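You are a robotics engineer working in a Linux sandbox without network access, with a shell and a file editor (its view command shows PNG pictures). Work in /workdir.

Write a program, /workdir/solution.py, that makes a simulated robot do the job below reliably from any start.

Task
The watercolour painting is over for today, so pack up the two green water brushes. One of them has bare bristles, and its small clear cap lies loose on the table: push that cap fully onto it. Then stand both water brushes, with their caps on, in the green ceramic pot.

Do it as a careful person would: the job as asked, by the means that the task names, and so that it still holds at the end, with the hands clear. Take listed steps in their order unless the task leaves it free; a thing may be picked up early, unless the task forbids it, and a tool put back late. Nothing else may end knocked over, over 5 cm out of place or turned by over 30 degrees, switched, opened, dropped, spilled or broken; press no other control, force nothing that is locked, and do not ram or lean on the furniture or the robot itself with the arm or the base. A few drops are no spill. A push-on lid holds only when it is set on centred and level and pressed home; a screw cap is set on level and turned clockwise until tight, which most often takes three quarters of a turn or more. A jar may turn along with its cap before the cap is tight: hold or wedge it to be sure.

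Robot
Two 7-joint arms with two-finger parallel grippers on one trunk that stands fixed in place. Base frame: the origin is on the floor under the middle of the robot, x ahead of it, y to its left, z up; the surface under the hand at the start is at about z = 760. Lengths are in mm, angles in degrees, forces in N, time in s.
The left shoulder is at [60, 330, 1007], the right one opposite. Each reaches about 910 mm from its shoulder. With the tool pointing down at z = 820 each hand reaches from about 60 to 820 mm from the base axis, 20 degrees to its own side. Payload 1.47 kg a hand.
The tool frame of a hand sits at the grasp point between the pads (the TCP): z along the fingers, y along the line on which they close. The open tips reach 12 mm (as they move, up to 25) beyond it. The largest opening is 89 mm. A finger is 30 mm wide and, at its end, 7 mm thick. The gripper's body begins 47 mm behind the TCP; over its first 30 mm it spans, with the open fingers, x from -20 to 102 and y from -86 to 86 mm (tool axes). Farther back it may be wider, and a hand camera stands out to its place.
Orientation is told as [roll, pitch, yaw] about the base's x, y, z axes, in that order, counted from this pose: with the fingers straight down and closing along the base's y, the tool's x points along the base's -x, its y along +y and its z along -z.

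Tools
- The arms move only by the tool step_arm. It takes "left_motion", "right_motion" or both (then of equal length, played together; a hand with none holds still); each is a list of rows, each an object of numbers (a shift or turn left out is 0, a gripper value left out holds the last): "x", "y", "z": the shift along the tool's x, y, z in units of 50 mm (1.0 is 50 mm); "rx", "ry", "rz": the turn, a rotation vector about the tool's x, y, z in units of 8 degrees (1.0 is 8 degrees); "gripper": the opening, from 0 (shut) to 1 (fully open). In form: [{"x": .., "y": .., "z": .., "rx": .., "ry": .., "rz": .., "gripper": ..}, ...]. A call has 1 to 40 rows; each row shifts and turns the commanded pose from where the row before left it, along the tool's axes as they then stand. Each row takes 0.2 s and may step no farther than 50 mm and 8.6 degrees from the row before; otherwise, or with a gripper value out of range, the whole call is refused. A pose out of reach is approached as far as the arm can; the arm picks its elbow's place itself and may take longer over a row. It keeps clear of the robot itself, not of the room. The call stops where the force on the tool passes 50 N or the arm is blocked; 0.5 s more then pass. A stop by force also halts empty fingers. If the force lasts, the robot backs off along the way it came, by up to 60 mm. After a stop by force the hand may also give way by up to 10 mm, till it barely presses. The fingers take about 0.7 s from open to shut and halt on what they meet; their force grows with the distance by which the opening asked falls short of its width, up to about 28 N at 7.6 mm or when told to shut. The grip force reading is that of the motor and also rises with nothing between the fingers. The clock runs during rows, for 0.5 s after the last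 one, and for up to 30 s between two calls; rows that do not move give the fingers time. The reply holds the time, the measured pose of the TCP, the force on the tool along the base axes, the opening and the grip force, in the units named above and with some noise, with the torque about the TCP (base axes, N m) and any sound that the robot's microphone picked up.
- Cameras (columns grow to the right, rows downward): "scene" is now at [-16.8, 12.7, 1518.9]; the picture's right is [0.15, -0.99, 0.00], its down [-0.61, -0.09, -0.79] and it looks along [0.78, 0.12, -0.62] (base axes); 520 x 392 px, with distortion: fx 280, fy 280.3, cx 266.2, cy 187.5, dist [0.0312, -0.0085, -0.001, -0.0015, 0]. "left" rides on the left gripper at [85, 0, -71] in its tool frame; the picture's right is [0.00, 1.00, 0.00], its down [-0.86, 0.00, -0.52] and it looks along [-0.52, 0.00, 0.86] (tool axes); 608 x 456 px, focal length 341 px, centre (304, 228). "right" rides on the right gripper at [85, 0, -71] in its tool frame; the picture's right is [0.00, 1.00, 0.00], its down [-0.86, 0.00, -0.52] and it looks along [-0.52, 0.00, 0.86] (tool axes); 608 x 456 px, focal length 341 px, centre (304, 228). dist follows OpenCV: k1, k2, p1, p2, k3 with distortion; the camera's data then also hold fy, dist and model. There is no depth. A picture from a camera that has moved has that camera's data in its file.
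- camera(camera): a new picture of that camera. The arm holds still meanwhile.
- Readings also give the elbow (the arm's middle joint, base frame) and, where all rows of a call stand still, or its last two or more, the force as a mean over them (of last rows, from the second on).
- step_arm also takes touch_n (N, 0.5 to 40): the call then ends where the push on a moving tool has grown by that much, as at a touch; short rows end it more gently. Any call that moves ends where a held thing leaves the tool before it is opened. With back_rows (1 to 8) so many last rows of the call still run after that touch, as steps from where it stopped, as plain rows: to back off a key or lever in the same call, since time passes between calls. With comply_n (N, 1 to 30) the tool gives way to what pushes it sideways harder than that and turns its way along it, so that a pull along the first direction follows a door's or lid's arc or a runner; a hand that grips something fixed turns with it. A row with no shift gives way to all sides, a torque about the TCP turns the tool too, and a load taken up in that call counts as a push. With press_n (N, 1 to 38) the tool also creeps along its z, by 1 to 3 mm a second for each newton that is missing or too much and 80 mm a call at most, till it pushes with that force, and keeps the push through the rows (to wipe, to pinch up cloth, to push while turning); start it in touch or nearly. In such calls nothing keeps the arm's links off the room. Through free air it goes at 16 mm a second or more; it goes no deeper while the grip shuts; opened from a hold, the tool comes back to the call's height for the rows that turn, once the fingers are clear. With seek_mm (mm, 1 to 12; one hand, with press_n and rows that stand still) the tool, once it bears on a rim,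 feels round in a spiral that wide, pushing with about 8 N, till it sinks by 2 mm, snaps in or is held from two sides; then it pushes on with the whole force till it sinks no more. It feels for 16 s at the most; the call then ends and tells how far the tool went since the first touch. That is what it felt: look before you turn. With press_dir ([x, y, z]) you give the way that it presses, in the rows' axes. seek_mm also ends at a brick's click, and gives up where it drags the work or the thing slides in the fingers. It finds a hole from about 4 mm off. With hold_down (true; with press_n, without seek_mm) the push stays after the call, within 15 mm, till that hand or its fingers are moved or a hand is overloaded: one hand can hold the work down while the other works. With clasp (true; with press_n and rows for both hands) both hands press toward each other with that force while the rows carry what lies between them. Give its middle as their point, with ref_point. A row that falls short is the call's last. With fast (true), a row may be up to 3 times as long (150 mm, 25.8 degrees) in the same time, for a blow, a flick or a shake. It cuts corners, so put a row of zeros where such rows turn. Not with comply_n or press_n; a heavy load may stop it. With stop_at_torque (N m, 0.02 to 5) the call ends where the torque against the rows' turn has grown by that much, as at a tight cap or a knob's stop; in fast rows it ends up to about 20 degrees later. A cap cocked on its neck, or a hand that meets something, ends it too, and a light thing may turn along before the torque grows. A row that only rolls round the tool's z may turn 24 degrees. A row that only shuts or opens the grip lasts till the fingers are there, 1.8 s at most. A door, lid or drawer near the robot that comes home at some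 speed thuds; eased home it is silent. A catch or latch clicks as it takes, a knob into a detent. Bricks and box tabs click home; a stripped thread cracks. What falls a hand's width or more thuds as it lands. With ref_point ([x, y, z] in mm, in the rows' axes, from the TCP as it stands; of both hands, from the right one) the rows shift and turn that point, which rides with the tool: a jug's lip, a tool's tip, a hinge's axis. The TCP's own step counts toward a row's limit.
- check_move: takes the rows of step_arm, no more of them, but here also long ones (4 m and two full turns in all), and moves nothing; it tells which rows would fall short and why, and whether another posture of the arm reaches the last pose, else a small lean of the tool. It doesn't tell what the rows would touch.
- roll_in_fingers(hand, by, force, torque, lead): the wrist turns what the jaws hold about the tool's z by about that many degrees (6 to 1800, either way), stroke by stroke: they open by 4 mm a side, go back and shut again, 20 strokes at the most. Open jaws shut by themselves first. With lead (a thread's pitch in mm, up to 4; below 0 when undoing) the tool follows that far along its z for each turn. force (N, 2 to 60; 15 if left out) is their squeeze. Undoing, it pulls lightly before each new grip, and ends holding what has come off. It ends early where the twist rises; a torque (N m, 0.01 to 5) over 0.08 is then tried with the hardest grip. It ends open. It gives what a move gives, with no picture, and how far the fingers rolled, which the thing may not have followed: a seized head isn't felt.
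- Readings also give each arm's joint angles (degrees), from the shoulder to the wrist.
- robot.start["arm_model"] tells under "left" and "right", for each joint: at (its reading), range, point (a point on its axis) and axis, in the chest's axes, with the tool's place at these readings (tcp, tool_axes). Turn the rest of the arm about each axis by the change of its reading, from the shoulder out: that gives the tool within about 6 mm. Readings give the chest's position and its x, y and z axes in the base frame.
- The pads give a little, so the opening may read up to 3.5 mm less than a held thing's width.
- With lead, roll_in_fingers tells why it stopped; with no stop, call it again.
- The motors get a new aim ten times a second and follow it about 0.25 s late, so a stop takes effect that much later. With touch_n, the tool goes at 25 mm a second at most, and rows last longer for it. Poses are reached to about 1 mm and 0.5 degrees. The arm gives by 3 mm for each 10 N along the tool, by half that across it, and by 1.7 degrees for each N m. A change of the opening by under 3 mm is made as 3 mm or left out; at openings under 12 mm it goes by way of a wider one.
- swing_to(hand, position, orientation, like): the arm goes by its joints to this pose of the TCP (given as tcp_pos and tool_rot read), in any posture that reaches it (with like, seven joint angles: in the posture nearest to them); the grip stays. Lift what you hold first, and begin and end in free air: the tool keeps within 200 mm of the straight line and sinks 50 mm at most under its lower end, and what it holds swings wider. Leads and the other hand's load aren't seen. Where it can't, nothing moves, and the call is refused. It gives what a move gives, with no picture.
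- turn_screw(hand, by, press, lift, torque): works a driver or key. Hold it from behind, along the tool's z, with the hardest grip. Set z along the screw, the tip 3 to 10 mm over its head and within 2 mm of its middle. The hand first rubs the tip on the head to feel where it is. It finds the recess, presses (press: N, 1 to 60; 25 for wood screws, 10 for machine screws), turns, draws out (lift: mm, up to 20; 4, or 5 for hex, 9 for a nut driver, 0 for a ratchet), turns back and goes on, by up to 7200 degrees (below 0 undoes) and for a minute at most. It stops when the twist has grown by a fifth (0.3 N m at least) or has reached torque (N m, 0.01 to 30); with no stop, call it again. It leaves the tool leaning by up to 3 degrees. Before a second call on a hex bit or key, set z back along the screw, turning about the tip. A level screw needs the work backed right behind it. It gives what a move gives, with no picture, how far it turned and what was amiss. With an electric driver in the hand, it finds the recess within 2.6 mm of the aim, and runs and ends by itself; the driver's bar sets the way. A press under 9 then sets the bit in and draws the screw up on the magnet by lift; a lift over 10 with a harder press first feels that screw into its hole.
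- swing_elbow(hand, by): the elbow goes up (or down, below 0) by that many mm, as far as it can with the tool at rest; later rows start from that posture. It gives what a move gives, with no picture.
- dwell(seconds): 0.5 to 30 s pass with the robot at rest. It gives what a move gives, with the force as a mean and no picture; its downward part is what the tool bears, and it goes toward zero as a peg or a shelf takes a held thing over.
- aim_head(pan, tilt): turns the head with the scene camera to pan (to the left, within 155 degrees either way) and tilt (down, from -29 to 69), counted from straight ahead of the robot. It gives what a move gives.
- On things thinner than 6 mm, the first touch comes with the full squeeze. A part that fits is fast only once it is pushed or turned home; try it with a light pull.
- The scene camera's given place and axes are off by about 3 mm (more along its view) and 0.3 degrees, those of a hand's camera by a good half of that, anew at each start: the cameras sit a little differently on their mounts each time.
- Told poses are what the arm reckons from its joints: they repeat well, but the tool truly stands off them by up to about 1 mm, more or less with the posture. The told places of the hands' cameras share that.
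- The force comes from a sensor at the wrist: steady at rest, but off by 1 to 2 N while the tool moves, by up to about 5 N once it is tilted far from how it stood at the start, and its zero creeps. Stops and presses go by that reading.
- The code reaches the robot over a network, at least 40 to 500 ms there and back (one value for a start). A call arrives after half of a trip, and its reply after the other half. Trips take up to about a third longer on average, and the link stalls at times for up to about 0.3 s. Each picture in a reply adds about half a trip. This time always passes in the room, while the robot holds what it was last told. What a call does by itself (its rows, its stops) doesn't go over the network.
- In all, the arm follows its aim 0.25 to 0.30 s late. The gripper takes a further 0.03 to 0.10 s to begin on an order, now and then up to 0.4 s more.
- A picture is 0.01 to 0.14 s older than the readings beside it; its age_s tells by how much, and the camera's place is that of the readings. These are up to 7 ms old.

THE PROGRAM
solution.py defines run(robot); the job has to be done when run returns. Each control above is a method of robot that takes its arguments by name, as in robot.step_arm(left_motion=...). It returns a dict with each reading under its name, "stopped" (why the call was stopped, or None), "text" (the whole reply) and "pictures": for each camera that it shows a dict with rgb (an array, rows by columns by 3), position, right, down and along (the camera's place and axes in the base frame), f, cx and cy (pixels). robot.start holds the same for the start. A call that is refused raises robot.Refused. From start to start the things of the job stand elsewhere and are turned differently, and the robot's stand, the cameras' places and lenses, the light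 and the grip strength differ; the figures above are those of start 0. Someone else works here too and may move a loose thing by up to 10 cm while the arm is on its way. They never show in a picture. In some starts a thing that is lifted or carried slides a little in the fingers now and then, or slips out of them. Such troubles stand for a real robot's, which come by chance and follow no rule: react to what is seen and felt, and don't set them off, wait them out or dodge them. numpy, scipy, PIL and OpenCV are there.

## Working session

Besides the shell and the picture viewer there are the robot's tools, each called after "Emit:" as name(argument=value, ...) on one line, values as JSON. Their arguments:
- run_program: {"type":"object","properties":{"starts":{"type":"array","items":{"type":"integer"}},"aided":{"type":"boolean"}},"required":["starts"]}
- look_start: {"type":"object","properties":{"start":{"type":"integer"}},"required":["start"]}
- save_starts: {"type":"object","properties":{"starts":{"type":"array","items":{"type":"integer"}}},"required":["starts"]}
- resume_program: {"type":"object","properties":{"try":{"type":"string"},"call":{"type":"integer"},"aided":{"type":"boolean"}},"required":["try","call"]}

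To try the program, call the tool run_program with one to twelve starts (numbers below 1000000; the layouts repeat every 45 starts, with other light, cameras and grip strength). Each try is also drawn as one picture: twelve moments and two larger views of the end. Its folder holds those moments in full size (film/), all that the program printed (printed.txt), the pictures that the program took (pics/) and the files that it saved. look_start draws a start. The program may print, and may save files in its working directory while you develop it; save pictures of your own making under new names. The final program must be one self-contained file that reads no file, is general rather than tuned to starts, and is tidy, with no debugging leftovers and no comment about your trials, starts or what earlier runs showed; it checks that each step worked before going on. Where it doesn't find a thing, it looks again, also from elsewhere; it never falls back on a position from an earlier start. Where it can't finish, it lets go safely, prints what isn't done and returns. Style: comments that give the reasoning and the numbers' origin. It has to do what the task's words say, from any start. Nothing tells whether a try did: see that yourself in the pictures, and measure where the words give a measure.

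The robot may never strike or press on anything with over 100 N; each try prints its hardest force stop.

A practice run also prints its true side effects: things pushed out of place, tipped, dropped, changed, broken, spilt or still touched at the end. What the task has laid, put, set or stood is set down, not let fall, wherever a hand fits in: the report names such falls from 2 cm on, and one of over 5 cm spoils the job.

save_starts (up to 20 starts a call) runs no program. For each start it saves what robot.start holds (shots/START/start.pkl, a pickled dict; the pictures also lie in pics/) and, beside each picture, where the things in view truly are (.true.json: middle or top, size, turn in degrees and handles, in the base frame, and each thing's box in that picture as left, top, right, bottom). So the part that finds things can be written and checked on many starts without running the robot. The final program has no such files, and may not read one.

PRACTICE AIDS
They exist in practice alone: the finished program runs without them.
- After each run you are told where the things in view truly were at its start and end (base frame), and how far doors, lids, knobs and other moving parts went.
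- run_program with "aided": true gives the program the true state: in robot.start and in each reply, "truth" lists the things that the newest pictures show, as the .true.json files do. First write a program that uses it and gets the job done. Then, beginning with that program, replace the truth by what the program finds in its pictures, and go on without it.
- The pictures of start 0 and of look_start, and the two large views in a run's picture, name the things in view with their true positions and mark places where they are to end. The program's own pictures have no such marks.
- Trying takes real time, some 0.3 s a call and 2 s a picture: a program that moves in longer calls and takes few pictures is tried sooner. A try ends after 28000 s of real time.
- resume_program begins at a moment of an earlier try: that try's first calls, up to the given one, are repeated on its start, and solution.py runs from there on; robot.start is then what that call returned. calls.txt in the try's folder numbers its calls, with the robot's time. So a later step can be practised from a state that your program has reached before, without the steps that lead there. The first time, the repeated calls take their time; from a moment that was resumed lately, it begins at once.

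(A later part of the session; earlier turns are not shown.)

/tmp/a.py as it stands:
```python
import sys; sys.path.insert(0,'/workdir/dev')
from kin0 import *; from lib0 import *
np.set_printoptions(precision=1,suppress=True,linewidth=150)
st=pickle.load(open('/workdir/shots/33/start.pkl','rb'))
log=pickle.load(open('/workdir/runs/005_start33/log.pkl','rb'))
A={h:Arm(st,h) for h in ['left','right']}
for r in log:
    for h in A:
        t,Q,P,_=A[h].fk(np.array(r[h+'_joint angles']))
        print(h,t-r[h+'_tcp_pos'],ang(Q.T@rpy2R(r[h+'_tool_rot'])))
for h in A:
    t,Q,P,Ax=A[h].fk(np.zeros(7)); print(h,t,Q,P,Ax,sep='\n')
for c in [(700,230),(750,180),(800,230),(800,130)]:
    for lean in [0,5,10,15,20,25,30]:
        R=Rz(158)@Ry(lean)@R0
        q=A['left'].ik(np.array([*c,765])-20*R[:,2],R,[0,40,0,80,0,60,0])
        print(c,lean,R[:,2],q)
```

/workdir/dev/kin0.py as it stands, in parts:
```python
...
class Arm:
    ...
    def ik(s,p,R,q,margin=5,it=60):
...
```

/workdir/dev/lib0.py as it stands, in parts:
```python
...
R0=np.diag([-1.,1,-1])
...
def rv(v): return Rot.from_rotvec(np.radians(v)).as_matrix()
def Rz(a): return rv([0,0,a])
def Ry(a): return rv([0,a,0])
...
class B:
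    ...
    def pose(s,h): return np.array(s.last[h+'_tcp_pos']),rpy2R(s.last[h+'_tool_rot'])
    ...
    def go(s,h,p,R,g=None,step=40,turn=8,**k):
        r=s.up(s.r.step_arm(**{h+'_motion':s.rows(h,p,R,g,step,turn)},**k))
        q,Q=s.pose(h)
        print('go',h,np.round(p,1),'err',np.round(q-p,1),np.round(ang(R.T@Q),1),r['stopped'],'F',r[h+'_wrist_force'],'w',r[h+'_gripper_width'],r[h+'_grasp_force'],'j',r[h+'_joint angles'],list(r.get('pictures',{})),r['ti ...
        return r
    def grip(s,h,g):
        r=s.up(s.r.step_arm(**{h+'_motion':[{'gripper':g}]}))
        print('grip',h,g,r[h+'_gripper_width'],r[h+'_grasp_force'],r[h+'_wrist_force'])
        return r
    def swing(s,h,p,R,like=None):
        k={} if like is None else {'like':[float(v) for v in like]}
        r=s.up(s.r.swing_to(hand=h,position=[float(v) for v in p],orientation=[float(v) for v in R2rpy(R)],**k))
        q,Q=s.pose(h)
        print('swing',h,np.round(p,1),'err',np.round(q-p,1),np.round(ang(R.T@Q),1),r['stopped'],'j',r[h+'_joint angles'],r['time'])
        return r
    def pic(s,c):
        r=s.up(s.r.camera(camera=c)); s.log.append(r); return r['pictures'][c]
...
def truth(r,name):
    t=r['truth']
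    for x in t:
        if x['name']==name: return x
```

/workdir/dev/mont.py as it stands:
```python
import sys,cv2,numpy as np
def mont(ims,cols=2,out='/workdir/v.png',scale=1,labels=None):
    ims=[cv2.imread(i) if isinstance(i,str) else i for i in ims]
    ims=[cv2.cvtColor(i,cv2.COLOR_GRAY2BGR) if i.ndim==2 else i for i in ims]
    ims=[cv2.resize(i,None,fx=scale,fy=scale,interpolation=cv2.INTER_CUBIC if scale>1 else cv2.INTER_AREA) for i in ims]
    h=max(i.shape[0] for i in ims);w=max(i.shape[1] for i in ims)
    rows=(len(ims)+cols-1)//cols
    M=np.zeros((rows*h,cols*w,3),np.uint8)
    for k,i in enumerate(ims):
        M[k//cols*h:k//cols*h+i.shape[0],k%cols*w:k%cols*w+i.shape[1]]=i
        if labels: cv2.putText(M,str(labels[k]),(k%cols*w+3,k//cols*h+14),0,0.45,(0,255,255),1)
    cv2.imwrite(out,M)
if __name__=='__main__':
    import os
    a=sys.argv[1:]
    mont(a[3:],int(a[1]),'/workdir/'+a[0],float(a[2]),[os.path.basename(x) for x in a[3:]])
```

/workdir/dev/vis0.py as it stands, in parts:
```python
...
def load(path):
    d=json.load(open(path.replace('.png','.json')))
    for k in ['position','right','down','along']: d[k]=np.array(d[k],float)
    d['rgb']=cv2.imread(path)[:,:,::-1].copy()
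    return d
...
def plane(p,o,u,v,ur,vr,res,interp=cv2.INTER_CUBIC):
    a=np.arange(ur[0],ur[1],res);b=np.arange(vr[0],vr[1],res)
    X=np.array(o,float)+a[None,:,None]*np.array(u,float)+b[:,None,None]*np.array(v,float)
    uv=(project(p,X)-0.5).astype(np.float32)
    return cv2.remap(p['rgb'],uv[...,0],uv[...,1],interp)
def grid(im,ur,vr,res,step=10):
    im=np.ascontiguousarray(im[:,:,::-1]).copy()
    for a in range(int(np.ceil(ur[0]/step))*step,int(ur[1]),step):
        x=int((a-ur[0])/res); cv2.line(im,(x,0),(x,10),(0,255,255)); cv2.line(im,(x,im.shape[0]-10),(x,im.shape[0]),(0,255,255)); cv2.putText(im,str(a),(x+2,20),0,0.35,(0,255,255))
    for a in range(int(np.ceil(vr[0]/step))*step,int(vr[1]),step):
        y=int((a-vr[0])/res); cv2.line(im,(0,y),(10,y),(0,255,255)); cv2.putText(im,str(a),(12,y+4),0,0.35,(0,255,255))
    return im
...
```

```bash
cd /workdir; python3 -c "
import pickle
log=pickle.load(open('/workdir/runs/005_start33/log.pkl','rb'))
print({k:v for k,v in log[0].items() if k not in ('pictures','truth')})
"; sed -i 's/^for r in log:/for r in [pickle.load(open(f"\/workdir\/shots\/{i}\/start.pkl","rb")) for i in range(4)]:/' /tmp/a.py; python3 /tmp/a.py
```

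```text
{'stopped': None, 'text': 'taken', 'taken': ''}
left [-0.1 -0.1  0.1] [-0. -0. -0.]
right [-0.2 -0.  -0.4] [-0.  -0.1 -0. ]
left [-0.1  0.2  0.7] [0.  0.1 0. ]
right [ 0.2  0.4 -0.2] [-0. -0.  0.]
left [-0.5 -0.1 -0.4] [ 0.  -0.1 -0. ]
right [0.2 0.4 0.6] [ 0.  0. -0.]
left [-0.3 -0.  -0.4] [-0.   0.  -0.1]
right [-0.5  0.3 -0.5] [-0.1 -0.1 -0. ]
left
[ -41.1  330.  1889.4]
[[-1. -0. -0.]
 [ 0. -1. -0.]
 [-0. -0.  1.]]
[[  60.1  330.1 1007.1]
 [  60.1  330.1 1007.1]
 [  60.   330.  1300.1]
 [ 112.5  330.  1300.1]
 [  35.   330.1 1642.6]
 [  35.   330.1 1642.6]
 [ -41.1  330.  1739.6]]
[[ 0.  0. -1.]
 [ 0.  1.  0.]
 [ 0.  0. -1.]
 [ 0.  1.  0.]
 [ 0.  0. -1.]
 [ 0.  1.  0.]
 [ 0.  0. -1.]]
right
[ -40.9 -330.  1889.4]
[[-1. -0.  0.]
 [ 0. -1. -0.]
 [ 0. -0.  1.]]
[[  59.9 -329.9 1007.1]
 [  59.9 -329.9 1007.1]
 [  59.9 -329.9 1300.1]
 [ 112.5 -329.9 1300.1]
 [  35.  -329.9 1642.6]
 [  35.  -329.9 1642.6]
 [ -41.  -329.9 1739.6]]
[[ 0.  0.  1.]
 [ 0.  1.  0.]
 [-0.  0.  1.]
 [ 0.  1. -0.]
 [ 0. -0.  1.]
 [ 0.  1.  0.]
 [ 0. -0.  1.]]
(700, 230) 0 [ 0.  0. -1.] [  5.4  46.7   4.8  79.4  -4.3  54.1 -10.7]
(700, 230) 5 [ 0.1 -0.  -1. ] [  4.4  43.    5.2  87.4  -3.3  45.  -11.6]
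(700, 230) 10 [ 0.2 -0.1 -1. ] [  3.2  40.1   6.   94.3  -2.3  36.1 -12.8]
(700, 230) 15 [ 0.2 -0.1 -1. ] [  1.6  37.9   7.2 100.4  -1.1  27.4 -14.3]
(700, 230) 20 [ 0.3 -0.1 -0.9] [ -0.2  36.5   8.8 105.8   0.5  18.7 -16.5]
(700, 230) 25 [ 0.4 -0.2 -0.9] [ -2.9  35.9  11.5 110.4   2.2  10.2 -19. ]
(700, 230) 30 [ 0.5 -0.2 -0.9] [ -6.6  36.2  15.3 114.4   3.9   1.7 -22.2]
(750, 180) 0 [ 0.  0. -1.] [ 9.7 62.8  5.4 50.4 -5.2 67.  -7.8]
(750, 180) 5 [ 0.1 -0.  -1. ] [ 8.7 56.   5.5 64.1 -4.5 55.2 -8. ]
(750, 180) 10 [ 0.2 -0.1 -1. ] [ 7.8 51.4  5.8 74.1 -3.7 44.9 -8.5]
(750, 180) 15 [ 0.2 -0.1 -1. ] [ 6.8 48.1  6.3 82.2 -3.  35.2 -9.3]
(750, 180) 20 [ 0.3 -0.1 -0.9] [  5.6  45.8   7.2  88.9  -2.2  25.9 -10.4]
(750, 180) 25 [ 0.4 -0.2 -0.9] [  4.3  44.4   8.3  94.6  -1.2  16.9 -11.9]
(750, 180) 30 [ 0.5 -0.2 -0.9] [  2.5  43.8  10.1  99.3  -0.3   8.1 -13.7]
(800, 230) 0 [ 0.  0. -1.] None
(800, 230) 5 [ 0.1 -0.  -1. ] [  6.   76.    5.1  27.4  -3.9  71.9 -13.9]
(800, 230) 10 [ 0.2 -0.1 -1. ] [  4.   63.    5.8  52.9  -3.1  54.6 -14.1]
(800, 230) 15 [ 0.2 -0.1 -1. ] [  2.7  57.6   6.6  64.8  -2.   43.4 -15.2]
(800, 230) 20 [ 0.3 -0.1 -0.9] [  1.1  54.2   7.9  73.5  -0.9  33.4 -16.7]
(800, 230) 25 [ 0.4 -0.2 -0.9] [ -0.7  52.    9.6  80.5   0.3  24.1 -18.6]
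(800, 230) 30 [ 0.5 -0.2 -0.9] [ -3.   50.9  12.   86.1   1.5  15.2 -21.1]
(800, 130) 0 [ 0.  0. -1.] None
(800, 130) 5 [ 0.1 -0.  -1. ] None
(800, 130) 10 [ 0.2 -0.1 -1. ] [12.9 73.1  5.9 34.3 -4.8 62.8 -6. ]
(800, 130) 15 [ 0.2 -0.1 -1. ] [11.5 63.2  6.  54.5 -4.3 47.6 -5.9]
(800, 130) 20 [ 0.3 -0.1 -0.9] [10.6 58.4  6.3 65.7 -3.9 36.3 -6.3]
(800, 130) 25 [ 0.4 -0.2 -0.9] [ 9.7 55.6  6.8 73.7 -3.5 26.2 -6.9]
(800, 130) 30 [ 0.5 -0.2 -0.9] [ 8.9 53.8  7.4 80.1 -2.8 16.7 -7.8]
```

```bash
cd /workdir; cat >> dev/lib0.py <<'E'
def bestq(arm,p,R,q0=None,n=12):
    rng=np.random.default_rng(0); best=None
    for j7 in [-120,-40,40,120]:
      for j5 in [0,-60,60]:
        q=arm.ik(np.array(p,float),R,[0,30,0,90,j5,60,j7],margin=10)
        if q is None: continue
        c=np.sum((q[[0,2,4]]/60)**2)+(q[6]/150)**4
        if best is None or c<best[0]: best=(c,q)
    return None if best is None else best[1]
def smart(b,A,h,p,R):
    q=bestq(A[h],p,R); print('like',None if q is None else q.round(0))
    return b.swing(h,p,R,q)
E
cat dev/lib0.py dev/kin0.py > solution.py; cat >> solution.py <<'E'
def run(robot):
    b=B(robot); A={h:Arm(robot.start,h) for h in ['left','right']}
    b.go('left',[500,120,1000],R0,g=0.13)
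    smart(b,A,'right',[500,-70,1050],Rz(90)@Ry(-59)@R0)
    b.pic('right')
    b.go('right',[500,20,1010],Rz(90)@Ry(-59)@R0)
    b.pic('right')
    b.go('right',[500,-70,1060],Rz(90)@Ry(-59)@R0)
    b.go('left',[500,120,1000],Rz(90)@R0)
    b.pic('right')
    b.grip('left',0.3); b.pic('right')
    b.grip('left',1.0); b.pic('right')
    b.go('left',[500,120,1000],Rz(90)@Ry(70)@R0,g=0.3)
    b.pic('right')
    b.go('left',[500,120,1000],Rz(180)@R0,g=0.3)
    b.go('left',[500,120,1000],Rz(270)@R0,g=0.13)
    b.pic('right')
    b.go('right',[500,20,1010],Rz(90)@Ry(-59)@R0)
    b.pic('right')
E
```

```text
(no output)
```

Emit:
run_program(starts=[33], aided=true)

```text
start 33: the program ran to its end; ended at 25 s after 19 calls; force stops 0; side effects: none; picture: runs/006_start33/film.png
truly, at the start (base frame, mm): painting water brush middle [652.0, -182.0, 768.0], turned -179.0 degrees; spare water brush middle [705.0, 197.0, 768.0], turned -79.0 degrees; black gesso jar lid middle [669.0, 270.0, 814.0], turned 5.0 degrees; black gesso jar middle [669.0, 270.0, 789.0], turned 5.0 degrees; spare water brush cap middle [646.0, 185.0, 771.0], turned -79.0 degrees; upper clip handle middle [712.0, 235.0, 770.0], turned to -0.0 degrees (shut 0.0, open 24.0); wide letter clip middle [715.0, 231.0, 764.0], turned -142.0 degrees; brush pot middle [554.0, 41.0, 810.0], turned 104.0 degrees; heat tool switch middle [719.0, 375.0, 804.0], slid to 0.0 (shut 0.0, open 8.0); painting water brush cap middle [750.0, 180.0, 765.0], turned -112.0 degrees; matte medium cap middle [844.0, 218.0, 863.0], turned -38.0 degrees; heat tool middle [722.0, 411.0, 782.0], turned 86.0 degrees; matte medium bottle middle [844.0, 218.0, 814.0], turned -38.0 degrees; stamped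 watercolour card middle [667.0, -9.0, 760.0], its own corners [[584.0, 87.0, 760.0], [593.0, -131.0, 760.0], [722.0, -125.0, 760.0], [794.0, 96.0, 760.0]], 100% lying open; journal cover middle [883.0, 315.0, 786.0], turned to -0.0 degrees (shut 0.0, open 189.0); art journal middle [883.0, 317.0, 772.0], turned -97.0 degrees
truly, at the end (base frame, mm): painting water brush middle [652.0, -182.0, 768.0], turned -179.0 degrees; spare water brush middle [705.0, 197.0, 768.0], turned -79.0 degrees; brush pot middle [554.0, 41.0, 810.0], turned 104.0 degrees; spare water brush cap middle [646.0, 185.0, 771.0], turned -79.0 degrees; black gesso jar lid middle [669.0, 270.0, 814.0], turned 5.0 degrees; stamped watercolour card middle [667.0, -9.0, 760.0], its own corners [[584.0, 87.0, 760.0], [593.0, -131.0, 760.0], [722.0, -125.0, 760.0], [794.0, 96.0, 760.0]], 100% lying open; black gesso jar middle [669.0, 270.0, 789.0], turned 5.0 degrees; upper clip handle middle [712.0, 235.0, 770.0], turned to -0.0 degrees (shut 0.0, open 24.0); wide letter clip middle [715.0, 231.0, 764.0], turned -142.0 degrees; painting water brush cap middle [750.0, 180.0, 765.0], turned -112.0 degrees; matte medium cap middle [844.0, 218.0, 863.0], turned -38.0 degrees; heat tool switch middle [719.0, 375.0, 804.0], slid to 0.0 (shut 0.0, open 8.0); matte medium bottle middle [844.0, 218.0, 814.0], turned -38.0 degrees; heat tool middle [722.0, 411.0, 782.0], turned 86.0 degrees; watercolour palette middle [872.0, -6.0, 768.0], turned -88.0 degrees
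truly, parts that move: upper clip handle turns from 0 (shut) to 24 (open) degrees: -0 at the start, -0 to -0 on the way, -0 at the end; heat tool switch slides from 0 (shut) to 8 (open) mm: 0 at the start, 0 to 0 on the way, 0 at the end; journal cover turns from 0 (shut) to 189 (open) degrees: -0 at the start, -0 to -0 on the way, -0 at the end
go left [ 500  120 1000] err [-0.6  0.3  0.5] [ 0.  -0.1  0. ] None F [0.0, 0.1, 0.1] w 11.7 0.0 j [-6.5, 2.5, 32.7, 109.0, -1.5, 68.9, -153.4] [] 1.6
like [  6.  -3.   4. 122.  66.  68.  68.]
swing right [ 500  -70 1050] err [ 0.1  0.3 -0.1] [-0.1  0.1 -0.2] None j [16.9, -2.7, -7.0, 122.1, 65.5, 67.4, 68.2] 6.7
go right [ 500   20 1010] err [ 0.4 -0.1  0. ] [ 0.1 -0.3  0.1] None F [2.2, 0.7, 1.9] w 88.9 0.0 j [22.9, 4.6, -0.4, 120.3, 73.8, 55.8, 66.4] [] 8.0
go right [ 500  -70 1060] err [-0.4 -0.6  0.7] [0.1 0.2 0.1] None F [2.3, 0.9, 1.7] w 88.9 0.0 j [16.2, -3.6, -6.4, 121.5, 64.8, 68.0, 69.9] [] 9.4
go left [ 500  120 1000] err [-0.4  0.2  0. ] [-0.1 -0.2 -0. ] None F [0.0, 0.1, 0.1] w 11.7 0.0 j [-3.5, 2.7, 29.6, 108.7, -1.5, 69.1, -63.3] [] 12.4
grip left 0.3 26.5 0.1 [0.1, -0.1, -0.1]
grip left 1.0 88.9 0.1 [0.1, 0.1, -0.2]
go left [ 500  120 1000] err [0.  0.6 0.1] [0.4 0.3 0.1] None F [-0.8, -0.4, -0.6] w 26.8 0.1 j [-14.0, 3.8, 13.3, 127.6, 74.1, 76.9, -129.6] [] 17.3
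go left [ 500  120 1000] err [-0.5 -0.5 -0.3] [ 0.1 -0.2  0.3] None F [-0.1, 0.1, -0.4] w 26.8 0.0 j [-23.0, 3.7, 49.8, 108.6, -3.0, 69.3, 27.6] [] 20.8
go left [ 500  120 1000] err [-0.1  1.1  0.2] [ 0.   0.1 -0.1] None F [-0.2, 0.3, -0.1] w 12.0 0.0 j [-17.5, 3.0, 43.9, 108.8, -2.3, 69.0, 117.2] [] 23.8
go right [ 500   20 1010] err [ 0.4 -0.2 -0.7] [-0.   0.2  0.2] None F [2.5, 0.9, 1.6] w 88.9 0.0 j [22.3, 4.6, 0.4, 120.2, 73.2, 55.5, 66.9] [] 25.1
```

```bash
cd /workdir; ls runs/006_start33/pics/*.png; cat > /tmp/a.py <<'E'
import sys,glob; sys.path.insert(0,'/workdir/dev')
from vis0 import *; from mont import mont
f=sorted(glob.glob('/workdir/runs/006_start33/pics/*right.png'))[1:]
ims=[]
for n in f:
    im=cv2.imread(n); ims.append((255*(im/255.)**0.5).astype(np.uint8)[::-1,::-1])
mont(ims[:4],2); mont(ims[4:],2,'/workdir/v2.png')
E
python3 /tmp/a.py
```

```text
runs/006_start33/pics/000_left.png
runs/006_start33/pics/000_right.png
runs/006_start33/pics/000_scene.png
runs/006_start33/pics/004_right.png
runs/006_start33/pics/006_right.png
runs/006_start33/pics/010_right.png
runs/006_start33/pics/012_right.png
runs/006_start33/pics/014_right.png
runs/006_start33/pics/016_right.png
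runs/006_start33/pics/020_right.png
runs/006_start33/pics/022_right.png
```

View /workdir/v.png

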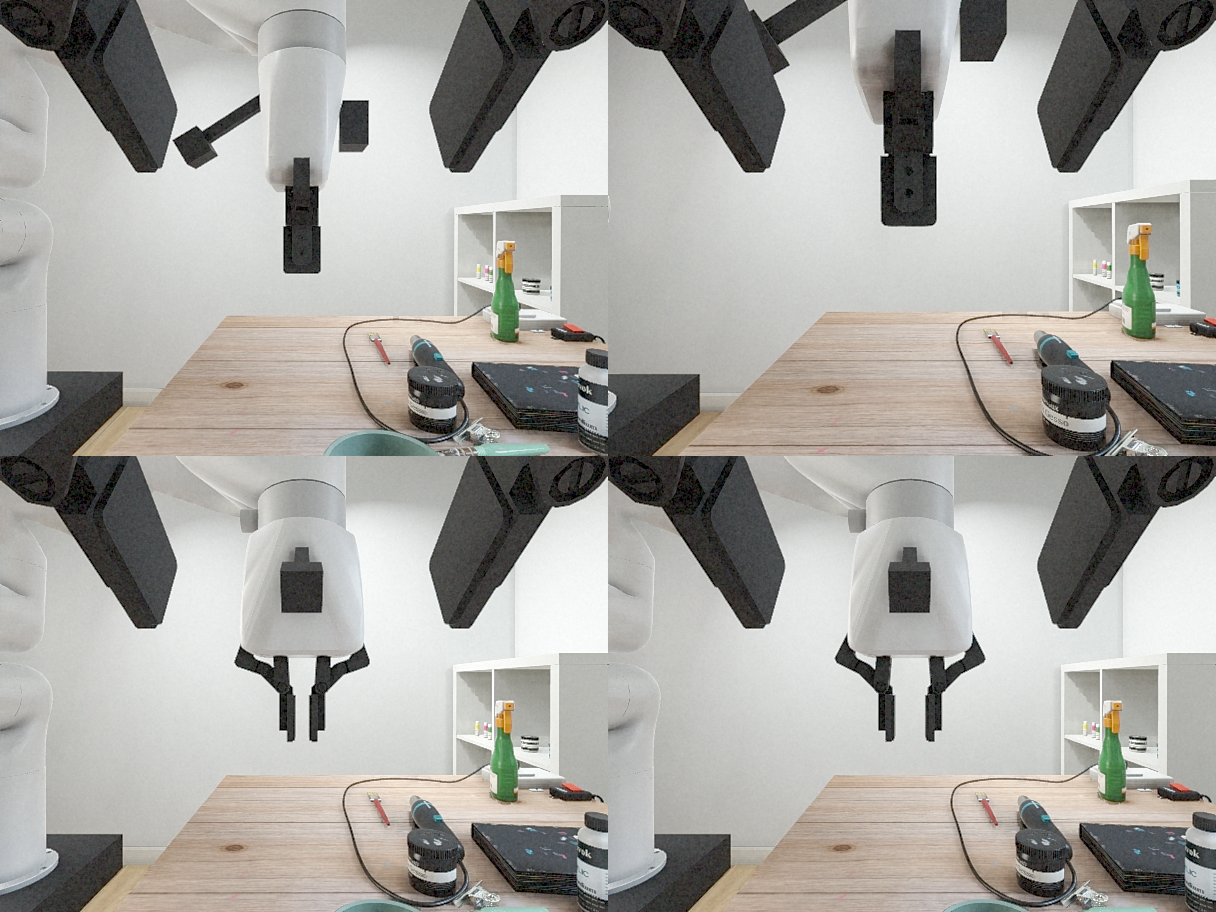

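View /workdir/v2.png

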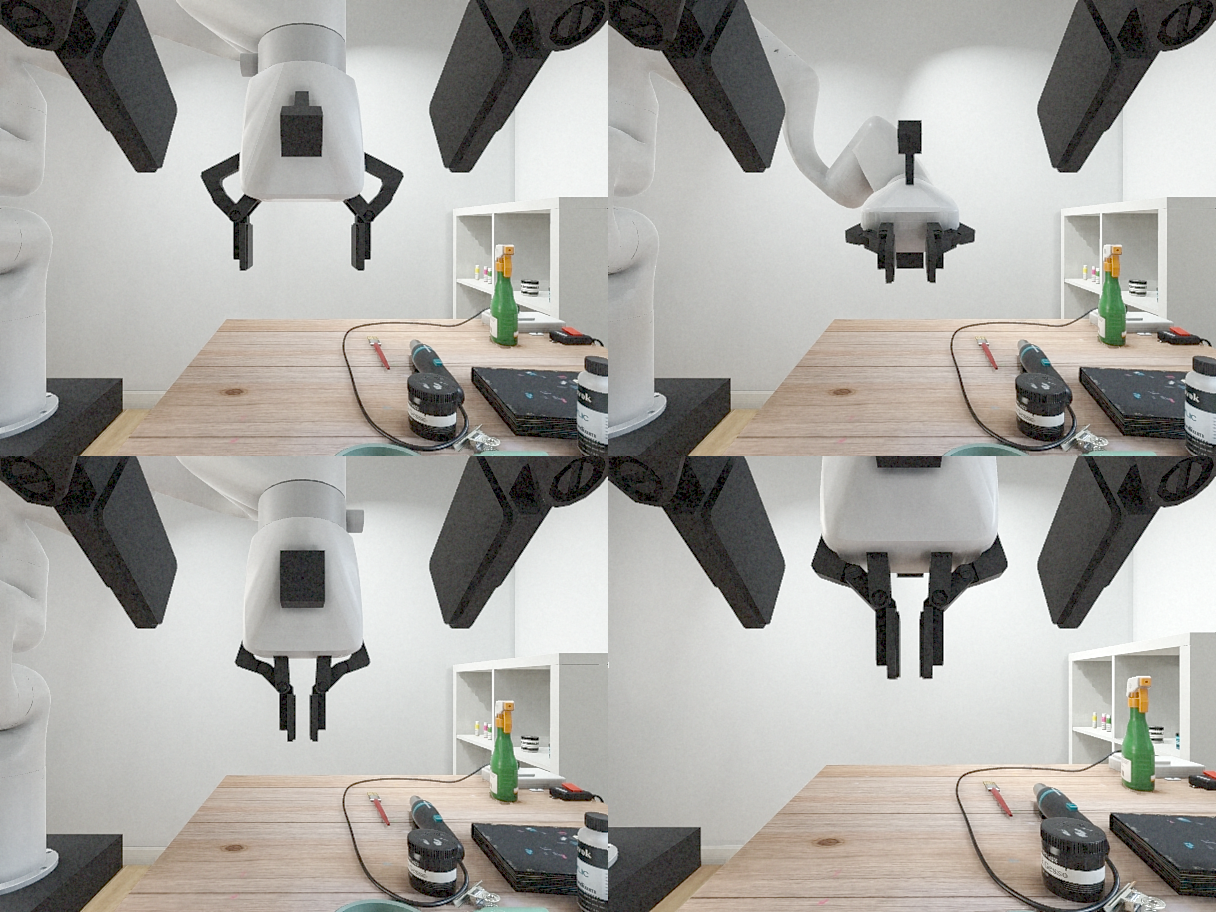

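```bash
cd /workdir; cat > /tmp/a.py <<'E'
import sys,glob; sys.path.insert(0,'/workdir/dev')
from vis0 import *; from mont import mont
d='/workdir/runs/006_start33/pics/'
def g(n):
    p=load(d+n+'_right.png'); p['rgb']=(255*(p['rgb']/255.)**0.5).astype(np.uint8); return p
o=np.array([499.5,120.3,1000.5])
ur=(-80,120);vr=(-170,35);res=1/3
a=grid(plane(g('004'),o,[-1,0,0],[0,0,-1],ur,vr,res),ur,vr,res)
ur=(-100,100)
b=grid(plane(g('012'),o,[-1,0,0],[0,0,-1],ur,vr,res),ur,vr,res)
ur=(-50,50);vr=(-35,35);res=1/6
c=grid(plane(g('006'),o+[0,-12,0],[-1,0,0],[0,0,-1],ur,vr,res),ur,vr,res)
e=grid(plane(g('022'),o+[0,-15,0],[-1,0,0],[0,0,-1],ur,vr,res),ur,vr,res)
mont([a,b,c,e],2)
E
python3 /tmp/a.py
```

```text
(no output)
```

View /workdir/v.png

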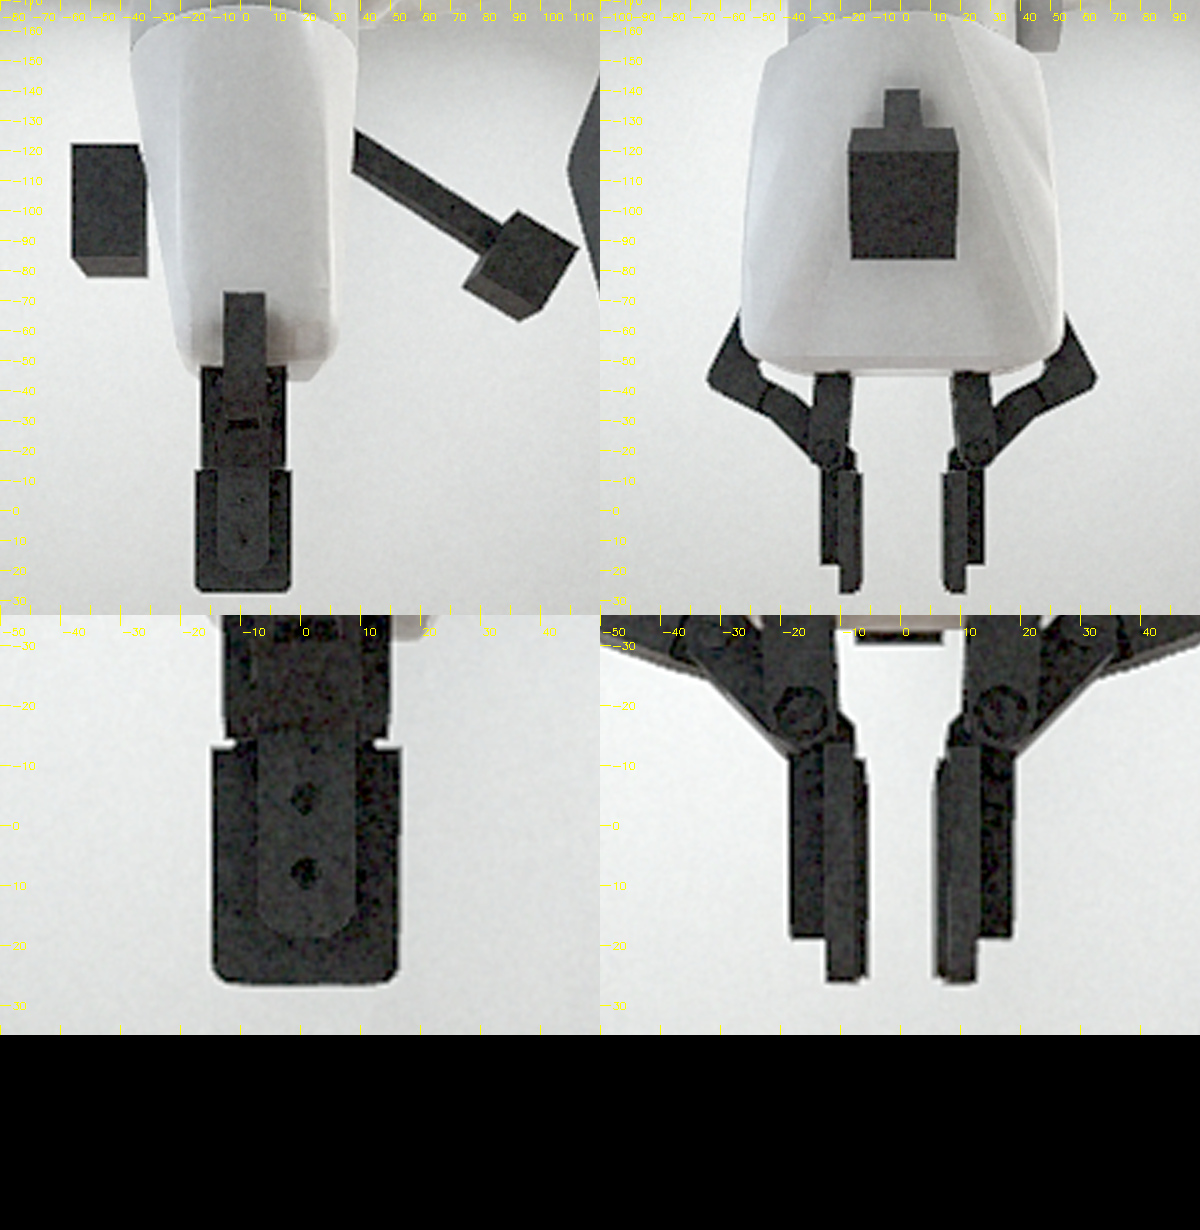

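```bash
cd /workdir; cat > /tmp/a.py <<'E'
import sys; sys.path.insert(0,'/workdir/dev')
from kin0 import *; from lib0 import *
np.set_printoptions(precision=0,suppress=True,linewidth=150)
st=pickle.load(open('/workdir/shots/33/start.pkl','rb'))
A={h:Arm(st,h) for h in ['left','right']}
for M in [(480,0,860),(480,-200,860),(480,200,860)]:
  for az in [0,45,90,135,180]:
   for rl in [45,-45]:
    a=Rz(az)@[1,0,0]
    Rr=rv(a*-rl)@Rz(az-180)@R0; Rl=rv(a*rl)@Rz(az)@R0
    print(M,az,rl,Rr[:,2]*100,bestq(A['right'],M-60*a,Rr),Rl[:,2]*100,bestq(A['left'],M+10*a,Rl))
E
python3 /tmp/a.py
```

```text
(480, 0, 860) 0 45 [  0. -71. -71.] [ 44.  41.  15.  81. -31. 100.  65.] [  0.  71. -71.] [  44.   51.   10.   65.  -34.  103. -123.]
(480, 0, 860) 0 -45 [  0.  71. -71.] [ 14.   6.  19. 137.  77.  36. -34.] [  0. -71. -71.] [  9.  16.  19. 125.  67.  38. 151.]
(480, 0, 860) 45 45 [ 50. -50. -71.] [ 38.  18.  19. 121. -55.  68.  45.] [-50.  50. -71.] None
(480, 0, 860) 45 -45 [-50.  50. -71.] [  3.  24.  18. 112.  35.  70. -43.] [ 50. -50. -71.] [  -0.   17.   35.  147.   -3.  -24. -102.]
(480, 0, 860) 90 45 [ 71.  -0. -71.] [ 19.   5.  18. 139. -96.  27.  33.] [-71.   0. -71.] [ 18.  56.  18.  57.   9. 107. -57.]
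(480, 0, 860) 90 -45 [-71.   0. -71.] [ 14.  49.  17.  68.   8. 104. -61.] [ 71.  -0. -71.] [ 28.  10.  16. 132. -89.  31.  31.]
(480, 0, 860) 135 45 [ 50.  50. -71.] [ 21.  18.  -3. 139. -47. -27. -65.] [-50. -50. -71.] [  4.  32.  21. 100.  32.  71. -38.]
(480, 0, 860) 135 -45 [-50. -50. -71.] None [ 50.  50. -71.] [ 42.  25.  15. 109. -55.  70.  42.]
(480, 0, 860) 180 45 [  0.  71. -71.] [  8.  23.  18. 115.  61.  40. 155.] [ -0. -71. -71.] [  7.  14.  22. 129.  70.  36. -30.]
(480, 0, 860) 180 -45 [ -0. -71. -71.] [  44.   62.    7.   46.  -35.  108. -131.] [  0.  71. -71.] [ 46.  47.   8.  70. -31. 101.  59.]
(480, -200, 860) 0 45 [  0. -71. -71.] [ 22.  15.  18. 123. -37.  80.  60.] [  0.  71. -71.] None
(480, -200, 860) 0 -45 [  0.  71. -71.] [  0.  -2.  -2. 146.  59.  56. -44.] [  0. -71. -71.] [  -5.   56.   59.  104.  -26.   14. -129.]
(480, -200, 860) 45 45 [ 50. -50. -71.] [ 13.  -7.  18. 152. -67.  46.  40.] [-50.  50. -71.] None
(480, -200, 860) 45 -45 [-50.  50. -71.] [ -5.  19.   1. 116.  28.  83. -61.] [ 50. -50. -71.] [ 64.  32. -12. 116.   6. -12. -86.]
(480, -200, 860) 90 45 [ 71.  -0. -71.] [ 14.   1.   9. 166.  30. -34. -99.] [-71.   0. -71.] None
(480, -200, 860) 90 -45 [-71.   0. -71.] [  2.  36.   5.  87.   3. 101. -82.] [ 71.  -0. -71.] [ 56.  35.   5.  97. -67.  44.  18.]
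(480, -200, 860) 135 45 [ 50.  50. -71.] [-20.  18.   4. 137. -89. -37. -54.] [-50. -50. -71.] [ 20.  54.  29.  70.  23.  67. -16.]
(480, -200, 860) 135 -45 [-50. -50. -71.] [  13.   41.   10.   80.  -22.  102. -108.] [ 50.  50. -71.] [ 67.  64.  -3.  44. -39.  91.  26.]
(480, -200, 860) 180 45 [  0.  71. -71.] [ -9.  17.   8. 122.  54.  57. 142.] [ -0. -71. -71.] [  4.  44.  50. 109.  14.  10.  23.]
(480, -200, 860) 180 -45 [ -0. -71. -71.] [  19.   31.   15.   99.  -44.   84. -128.] [  0.  71. -71.] None
(480, 200, 860) 0 45 [  0. -71. -71.] None [  0.  71. -71.] [  20.   24.   17.  110.  -42.   82. -124.]
(480, 200, 860) 0 -45 [  0.  71. -71.] [ 10.  36.  48. 115.  42.   7.   4.] [  0. -71. -71.] [  2.   9.  -4. 132.  58.  58. 138.]
(480, 200, 860) 45 45 [ 50. -50. -71.] [ 63.  49.   7.  70. -46.  86.  37.] [-50.  50. -71.] [  16.   38.   12.   86.  -20.  101. -103.]
(480, 200, 860) 45 -45 [-50.  50. -71.] [ 16.  43.  30.  88.  28.  61. -21.] [ 50. -50. -71.] [ -6.  12.  -6. 148. -78. -38. -62.]
(480, 200, 860) 90 45 [ 71.  -0. -71.] [ 45.  28.  13. 107. -75.  44.  23.] [-71.   0. -71.] [  6.  38.   7.  85.   5. 102. -78.]
(480, 200, 860) 90 -45 [-71.   0. -71.] None [ 71.  -0. -71.] [  28.    5.    8.  160.   49.  -34. -106.]
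(480, 200, 860) 135 45 [ 50.  50. -71.] [ 49.  31.  -1. 117.  10. -13. -97.] [-50. -50. -71.] [ -3.  25.   4. 108.  29.  83. -57.]
(480, 200, 860) 135 -45 [-50. -50. -71.] None [ 50.  50. -71.] [ 17.   2.  16. 142. -66.  50.  40.]
(480, 200, 860) 180 45 [  0.  71. -71.] [   4.   53.   49.   94.    2.   19. -152.] [ -0. -71. -71.] [ -5.   6.   4. 136.  57.  57. -43.]
(480, 200, 860) 180 -45 [ -0. -71. -71.] None [  0.  71. -71.] [ 27.  21.  10. 114. -39.  80.  56.]/workdir/dev/kin0.py:30: RuntimeWarning: divide by zero encountered in scalar divide
  d*=min(1,0.4/np.abs(d).max())
```

```bash
cd /workdir; cat >> dev/lib0.py <<'E'
def axis(t):
    a=np.radians(t['yaw']-90);k=np.radians(t['tilt'])
    return np.array([np.cos(a)*np.sin(k),np.sin(a)*np.sin(k),np.cos(k)])
def frame(x,z):
    z=np.array(z,float);z/=np.linalg.norm(z);x=x-z*(x@z);x=x/np.linalg.norm(x)
    return np.stack([x,np.cross(z,x),z],1)
def rel(b,r,h,name):
    t=truth(r,name)
    if t is None: print('no',name); return
    p,R=b.pose(h); print('REL',name,h,np.round(R.T@(t['centre']-p),1),np.round(R.T@axis(t),3),t['centre'])
E
cat dev/lib0.py dev/kin0.py > solution.py; cat >> solution.py <<'E'
def run(robot):
    b=B(robot); A={h:Arm(robot.start,h) for h in ['left','right']}
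    C='painting water brush cap';P='painting water brush'
    b.go('left',[650,180,930],R0); b.pic('left')
    c=truth(b.last,C); m=-axis(c); m[2]=0; cc=np.array(c['centre'])
    R=frame(m,[0,0,-1])
    g=cc+6*m; g[2]=785
    smart(b,A,'left',g+[-20,0,130],R); b.grip('left',0.21)
    b.pic('left')
    b.go('left',g+[0,0,30],R); b.pic('left')
    b.go('left',g+[0,0,-3],R,step=5,touch_n=3)
    p,_=b.pose('left'); b.go('left',p+[0,0,1.2],R)
    b.pic('left')
    b.grip('left',0); b.pic('left'); rel(b,b.last,'left',C)
    b.go('left',g+[0,0,40],R); b.pic('left'); rel(b,b.last,'left',C)
    b.go('left',g+[-50,0,140],R)
    t=truth(robot.start,P); a=axis(t); a0=a.copy(); a[2]=0; R=frame(a,[0,0,-1])
    g=np.array(t['centre'])-10*a; g[2]=785
    smart(b,A,'right',g+[0,0,130],R); b.grip('right',0.4);b.pic('right')
    b.go('right',g+[0,0,25],R)
    b.go('right',g+[0,0,-3],R,step=5,touch_n=3)
    p,_=b.pose('right'); b.go('right',p+[0,0,1.2],R)
    b.grip('right',0); b.pic('right'); rel(b,b.last,'right',P)
    b.go('right',g+[0,0,140],R); b.pic('right'); rel(b,b.last,'right',P)
    M=np.array([480,-20,950.]); a=Rz(135)@[1,0,0]
    Rr=rv(a*-45)@Rz(135-180)@R0; Rl=rv(a*45)@Rz(135)@R0
    b.go('right',M-110*a-17*Rr[:,2],Rr); b.go('left',M+13*a-19*Rl[:,2]+[0,100,0],Rl)
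    b.go('left',M+13*a-19*Rl[:,2],Rl)
    b.pic('right'); rel(b,b.last,'right',P); rel(b,b.last,'right',C)
    b.pic('left'); rel(b,b.last,'left',P); rel(b,b.last,'left',C)
    b.pic('scene')
E
```

```text
(no output)
```

Emit:
run_program(starts=[33], aided=true)

```text
start 33: the program ran to its end; ended at 36 s after 31 calls; force stops 0; side effects: water brush is still touched; water brush cap is still touched; picture: runs/007_start33/film.png
truly, at the start (base frame, mm): painting water brush middle [652.0, -182.0, 768.0], turned -179.0 degrees; spare water brush middle [705.0, 197.0, 768.0], turned -79.0 degrees; black gesso jar lid middle [669.0, 270.0, 814.0], turned 5.0 degrees; black gesso jar middle [669.0, 270.0, 789.0], turned 5.0 degrees; spare water brush cap middle [646.0, 185.0, 771.0], turned -79.0 degrees; upper clip handle middle [712.0, 235.0, 770.0], turned to -0.0 degrees (shut 0.0, open 24.0); wide letter clip middle [715.0, 231.0, 764.0], turned -142.0 degrees; brush pot middle [554.0, 41.0, 810.0], turned 104.0 degrees; heat tool switch middle [719.0, 375.0, 804.0], slid to 0.0 (shut 0.0, open 8.0); painting water brush cap middle [750.0, 180.0, 765.0], turned -112.0 degrees; matte medium cap middle [844.0, 218.0, 863.0], turned -38.0 degrees; heat tool middle [722.0, 411.0, 782.0], turned 86.0 degrees; matte medium bottle middle [844.0, 218.0, 814.0], turned -38.0 degrees; stamped watercolour card middle [667.0, -9.0, 760.0], its own corners [[584.0, 87.0, 760.0], [593.0, -131.0, 760.0], [722.0, -125.0, 760.0], [794.0, 96.0, 760.0]], 100% lying open; journal cover middle [883.0, 315.0, 786.0], turned to -0.0 degrees (shut 0.0, open 189.0); art journal middle [883.0, 317.0, 772.0], turned -97.0 degrees
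truly, at the end (base frame, mm): painting water brush middle [552.0, -90.0, 951.0], turned -137.0 degrees; spare water brush middle [705.0, 197.0, 768.0], turned -79.0 degrees; painting water brush cap middle [467.0, -8.0, 951.0], turned -135.0 degrees; brush pot middle [554.0, 41.0, 810.0], turned 104.0 degrees; stamped watercolour card middle [667.0, -9.0, 760.0], its own corners [[584.0, 87.0, 760.0], [593.0, -131.0, 760.0], [722.0, -125.0, 760.0], [794.0, 96.0, 760.0]], 100% lying open; spare water brush cap middle [646.0, 185.0, 771.0], turned -79.0 degrees; quarter sheet of kitchen paper middle [725.0, -345.0, 760.0], its own corners [[663.0, -298.0, 760.0], [678.0, -407.0, 760.0], [787.0, -392.0, 760.0], [772.0, -283.0, 760.0]], 100% lying open; black gesso jar lid middle [669.0, 270.0, 814.0], turned 5.0 degrees; black gesso jar middle [669.0, 270.0, 789.0], turned 5.0 degrees; pink steel magnet plate middle [858.0, -209.0, 763.0], turned -89.0 degrees; upper clip handle middle [712.0, 235.0, 770.0], turned to -0.0 degrees (shut 0.0, open 24.0); watercolour palette middle [872.0, -6.0, 768.0], turned -88.0 degrees; rinse water jar middle [850.0, -335.0, 807.0], turned -90.0 degrees; matte medium cap middle [844.0, 218.0, 863.0], turned -38.0 degrees
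truly, parts that move: upper clip handle turns from 0 (shut) to 24 (open) degrees: -0 at the start, -0 to -0 on the way, -0 at the end; heat tool switch slides from 0 (shut) to 8 (open) mm: 0 at the start, 0 to 0 on the way, 0 at the end; journal cover turns from 0 (shut) to 189 (open) degrees: -0 at the start, -0 to -0 on the way, -0 at the end
750.0, 180.0, 765.0]
go left [755.6 177.8 825. ] err [-0.3 -0.4 -0.4] [ 0.1 -0.1  0.1] None F [0.2, 0.2, -0.3] w 12.5 28.2 j [13.1, 63.3, -1.8, 42.8, 1.5, 74.0, -10.2] [] 16.3
REL painting water brush cap left [-5.5  0.5 19.6] [-0.999  0.002  0.054] [750.0, 179.0, 805.0]
go left [705.6 177.8 925. ] err [ 0.1  0.9 -0.6] [-0.4  0.2  0.1] None F [-0.1, 0.1, -0.1] w 12.5 28.1 j [13.9, 42.3, -1.5, 63.3, 1.5, 74.4, -9.6] [] 18.4
like [  9.  29.   5.  86.  -3.  65. -76.]
swing right [ 652.2 -192.   915. ] err [ 0.7 -0.2 -0.3] [-0.1 -0.1  0.1] None j [8.7, 29.4, 5.7, 85.8, -3.2, 64.8, -75.9] 20.8
grip right 0.4 35.9 0.1 [0.4, 0.1, 0.2]
go right [ 652.2 -192.   810. ] err [-0.3  0.1  0.3] [-0.1 -0.1  0.1] None F [0.5, 0.2, 0.3] w 35.9 0.0 j [8.7, 36.5, 5.5, 92.5, -4.3, 51.1, -75.1] [] 23.3
go right [ 652.2 -192.   782. ] err [-0.6 -0.   2.7] [0.3 0.3 0.1] stopped in row 6 (right hand): the force on the tool changed by as much as was asked; the commanded pose now lies on the row's line, as far along as the tool got F [-0.2, -0.1, 1.0] w 35.9 0.0 j [8.3, 39.1, 5.7, 92.7, -4.3, 48.6, -75.3] [] 25.4
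go right [ 651.6 -192.   785.9] err [ 0.   0.2 -0. ] [-0.3 -0.1 -0.4] None F [0.3, 0.4, 0.3] w 35.9 0.1 j [8.7, 38.7, 5.5, 93.3, -4.9, 48.0, -75.2] [] 26.2
grip right 0 19.2 27.6 [0.4, 0.2, 0.2]
REL painting water brush right [ 9.8  0.6 17.7] [ 0.998  0.025 -0.054] [652.0, -182.0, 768.0]
go right [ 652.2 -192.   925. ] err [-0.5 -0.1 -0.4] [ 0.  -0.2  0.1] None F [0.2, 0.1, -0.6] w 19.2 27.6 j [7.9, 28.9, 6.8, 85.0, -3.8, 66.4, -75.5] [] 28.9
REL painting water brush right [10.2  0.5 17.6] [ 0.998  0.016 -0.056] [652.0, -182.0, 907.0]
go right [ 549.3 -106.3  962. ] err [ 0.7 -0.3  1.1] [-0.1  0.1  0.3] None F [1.4, 0.3, 0.5] w 19.2 27.8 j [3.6, -3.3, 21.7, 134.7, 72.3, 15.7, -174.7] [] 31.2
go left [480.3  98.7 963.4] err [-0.2  0.4  0.9] [ 0.3 -0.1 -0.1] None F [0.1, -0.7, -0.5] w 12.5 27.9 j [-0.3, 20.0, 13.5, 98.3, 32.2, 89.1, -39.9] [] 33.2
go left [480.3  -1.3 963.4] err [-0.   0.2  0.7] [-0.1  0.1  0.1] None F [0.0, -0.8, -0.1] w 12.5 27.6 j [7.2, 25.6, 17.5, 92.1, 34.3, 83.2, -31.2] [] 35.2
REL painting water brush right [10.2  0.4 17.5] [ 0.998  0.056 -0.006] [552.0, -90.0, 951.0]
REL painting water brush cap right [128.3  -1.8  16.8] [ 0.998 -0.043  0.043] [467.0, -8.0, 951.0]
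REL painting water brush left [113.5  -1.   18.1] [-0.998  0.015 -0.064] [552.0, -90.0, 951.0]
REL painting water brush cap left [-4.6  0.8 19.4] [-0.999 -0.035  0.034] [467.0, -8.0, 951.0]
```

```bash
cd /workdir; head -12 runs/007_start33/printed.txt | cut -c1-220; cd runs/007_start33/pics; ls *.png | tr '\n' ' '; f=($(ls *.png | tail -n +5)); python3 /workdir/dev/mont.py v.png 2 1 ${f[@]:0:6};  python3 /workdir/dev/mont.py v2.png 2 1 ${f[@]:6:6}
```

```text
go left [650 180 930] err [-0.5  1.1  0.9] [0.  0.1 0. ] None F [-0.3, -0.2, 0.0] w 88.9 0.2 j [-5.2, 31.0, 25.7, 83.8, -13.9, 68.5, -157.6] [] 2.0
like [13. 53. -0. 46.  0. 81. -9.]
swing left [735.6 177.8 915. ] err [-0.2  0.  -0.1] [-0.1 -0.1  0.1] None j [13.6, 53.4, -2.1, 45.7, 1.8, 81.0, -10.0] 6.6
grip left 0.21 18.7 0.0 [0.0, 0.0, 0.1]
go left [755.6 177.8 815. ] err [ 0.8 -0.4  1.3] [0.1 0.  0.1] None F [0.0, 0.0, 0.0] w 18.7 0.1 j [13.1, 64.1, -1.9, 42.6, 1.7, 73.2, -10.2] [] 10.1
go left [755.6 177.8 782. ] err [0.  0.4 2.2] [0.1 0.  0.1] stopped in row 7 (left hand): the force on the tool changed by as much as was asked; the commanded pose now lies on the row's line, as far along as the tool got
go left [755.6 178.2 785.4] err [-0.1  0.  -1.2] [0.1 0.  0.1] None F [0.1, 0.1, 0.3] w 18.7 0.1 j [13.1, 65.3, -1.8, 45.7, 1.7, 68.9, -10.3] [] 14.1
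grip left 0 12.5 28.0 [-0.1, 0.0, 0.0]
REL painting water brush cap left [-5.8  0.4 19.2] [-0.999 -0.007  0.052] [750.0, 180.0, 765.0]
go left [755.6 177.8 825. ] err [-0.3 -0.4 -0.4] [ 0.1 -0.1  0.1] None F [0.2, 0.2, -0.3] w 12.5 28.2 j [13.1, 63.3, -1.8, 42.8, 1.5, 74.0, -10.2] [] 16.3
REL painting water brush cap left [-5.5  0.5 19.6] [-0.999  0.002  0.054] [750.0, 179.0, 805.0]
go left [705.6 177.8 925. ] err [ 0.1  0.9 -0.6] [-0.4  0.2  0.1] None F [-0.1, 0.1, -0.1] w 12.5 28.1 j [13.9, 42.3, -1.5, 63.3, 1.5, 74.4, -9.6] [] 18.4
000_left.png 000_right.png 000_scene.png 002_left.png 006_left.png 008_left.png 012_left.png 014_left.png 016_left.png 021_right.png 027_right.png 029_right.png 034_right.png 035_left.png 036_scene.png 
```

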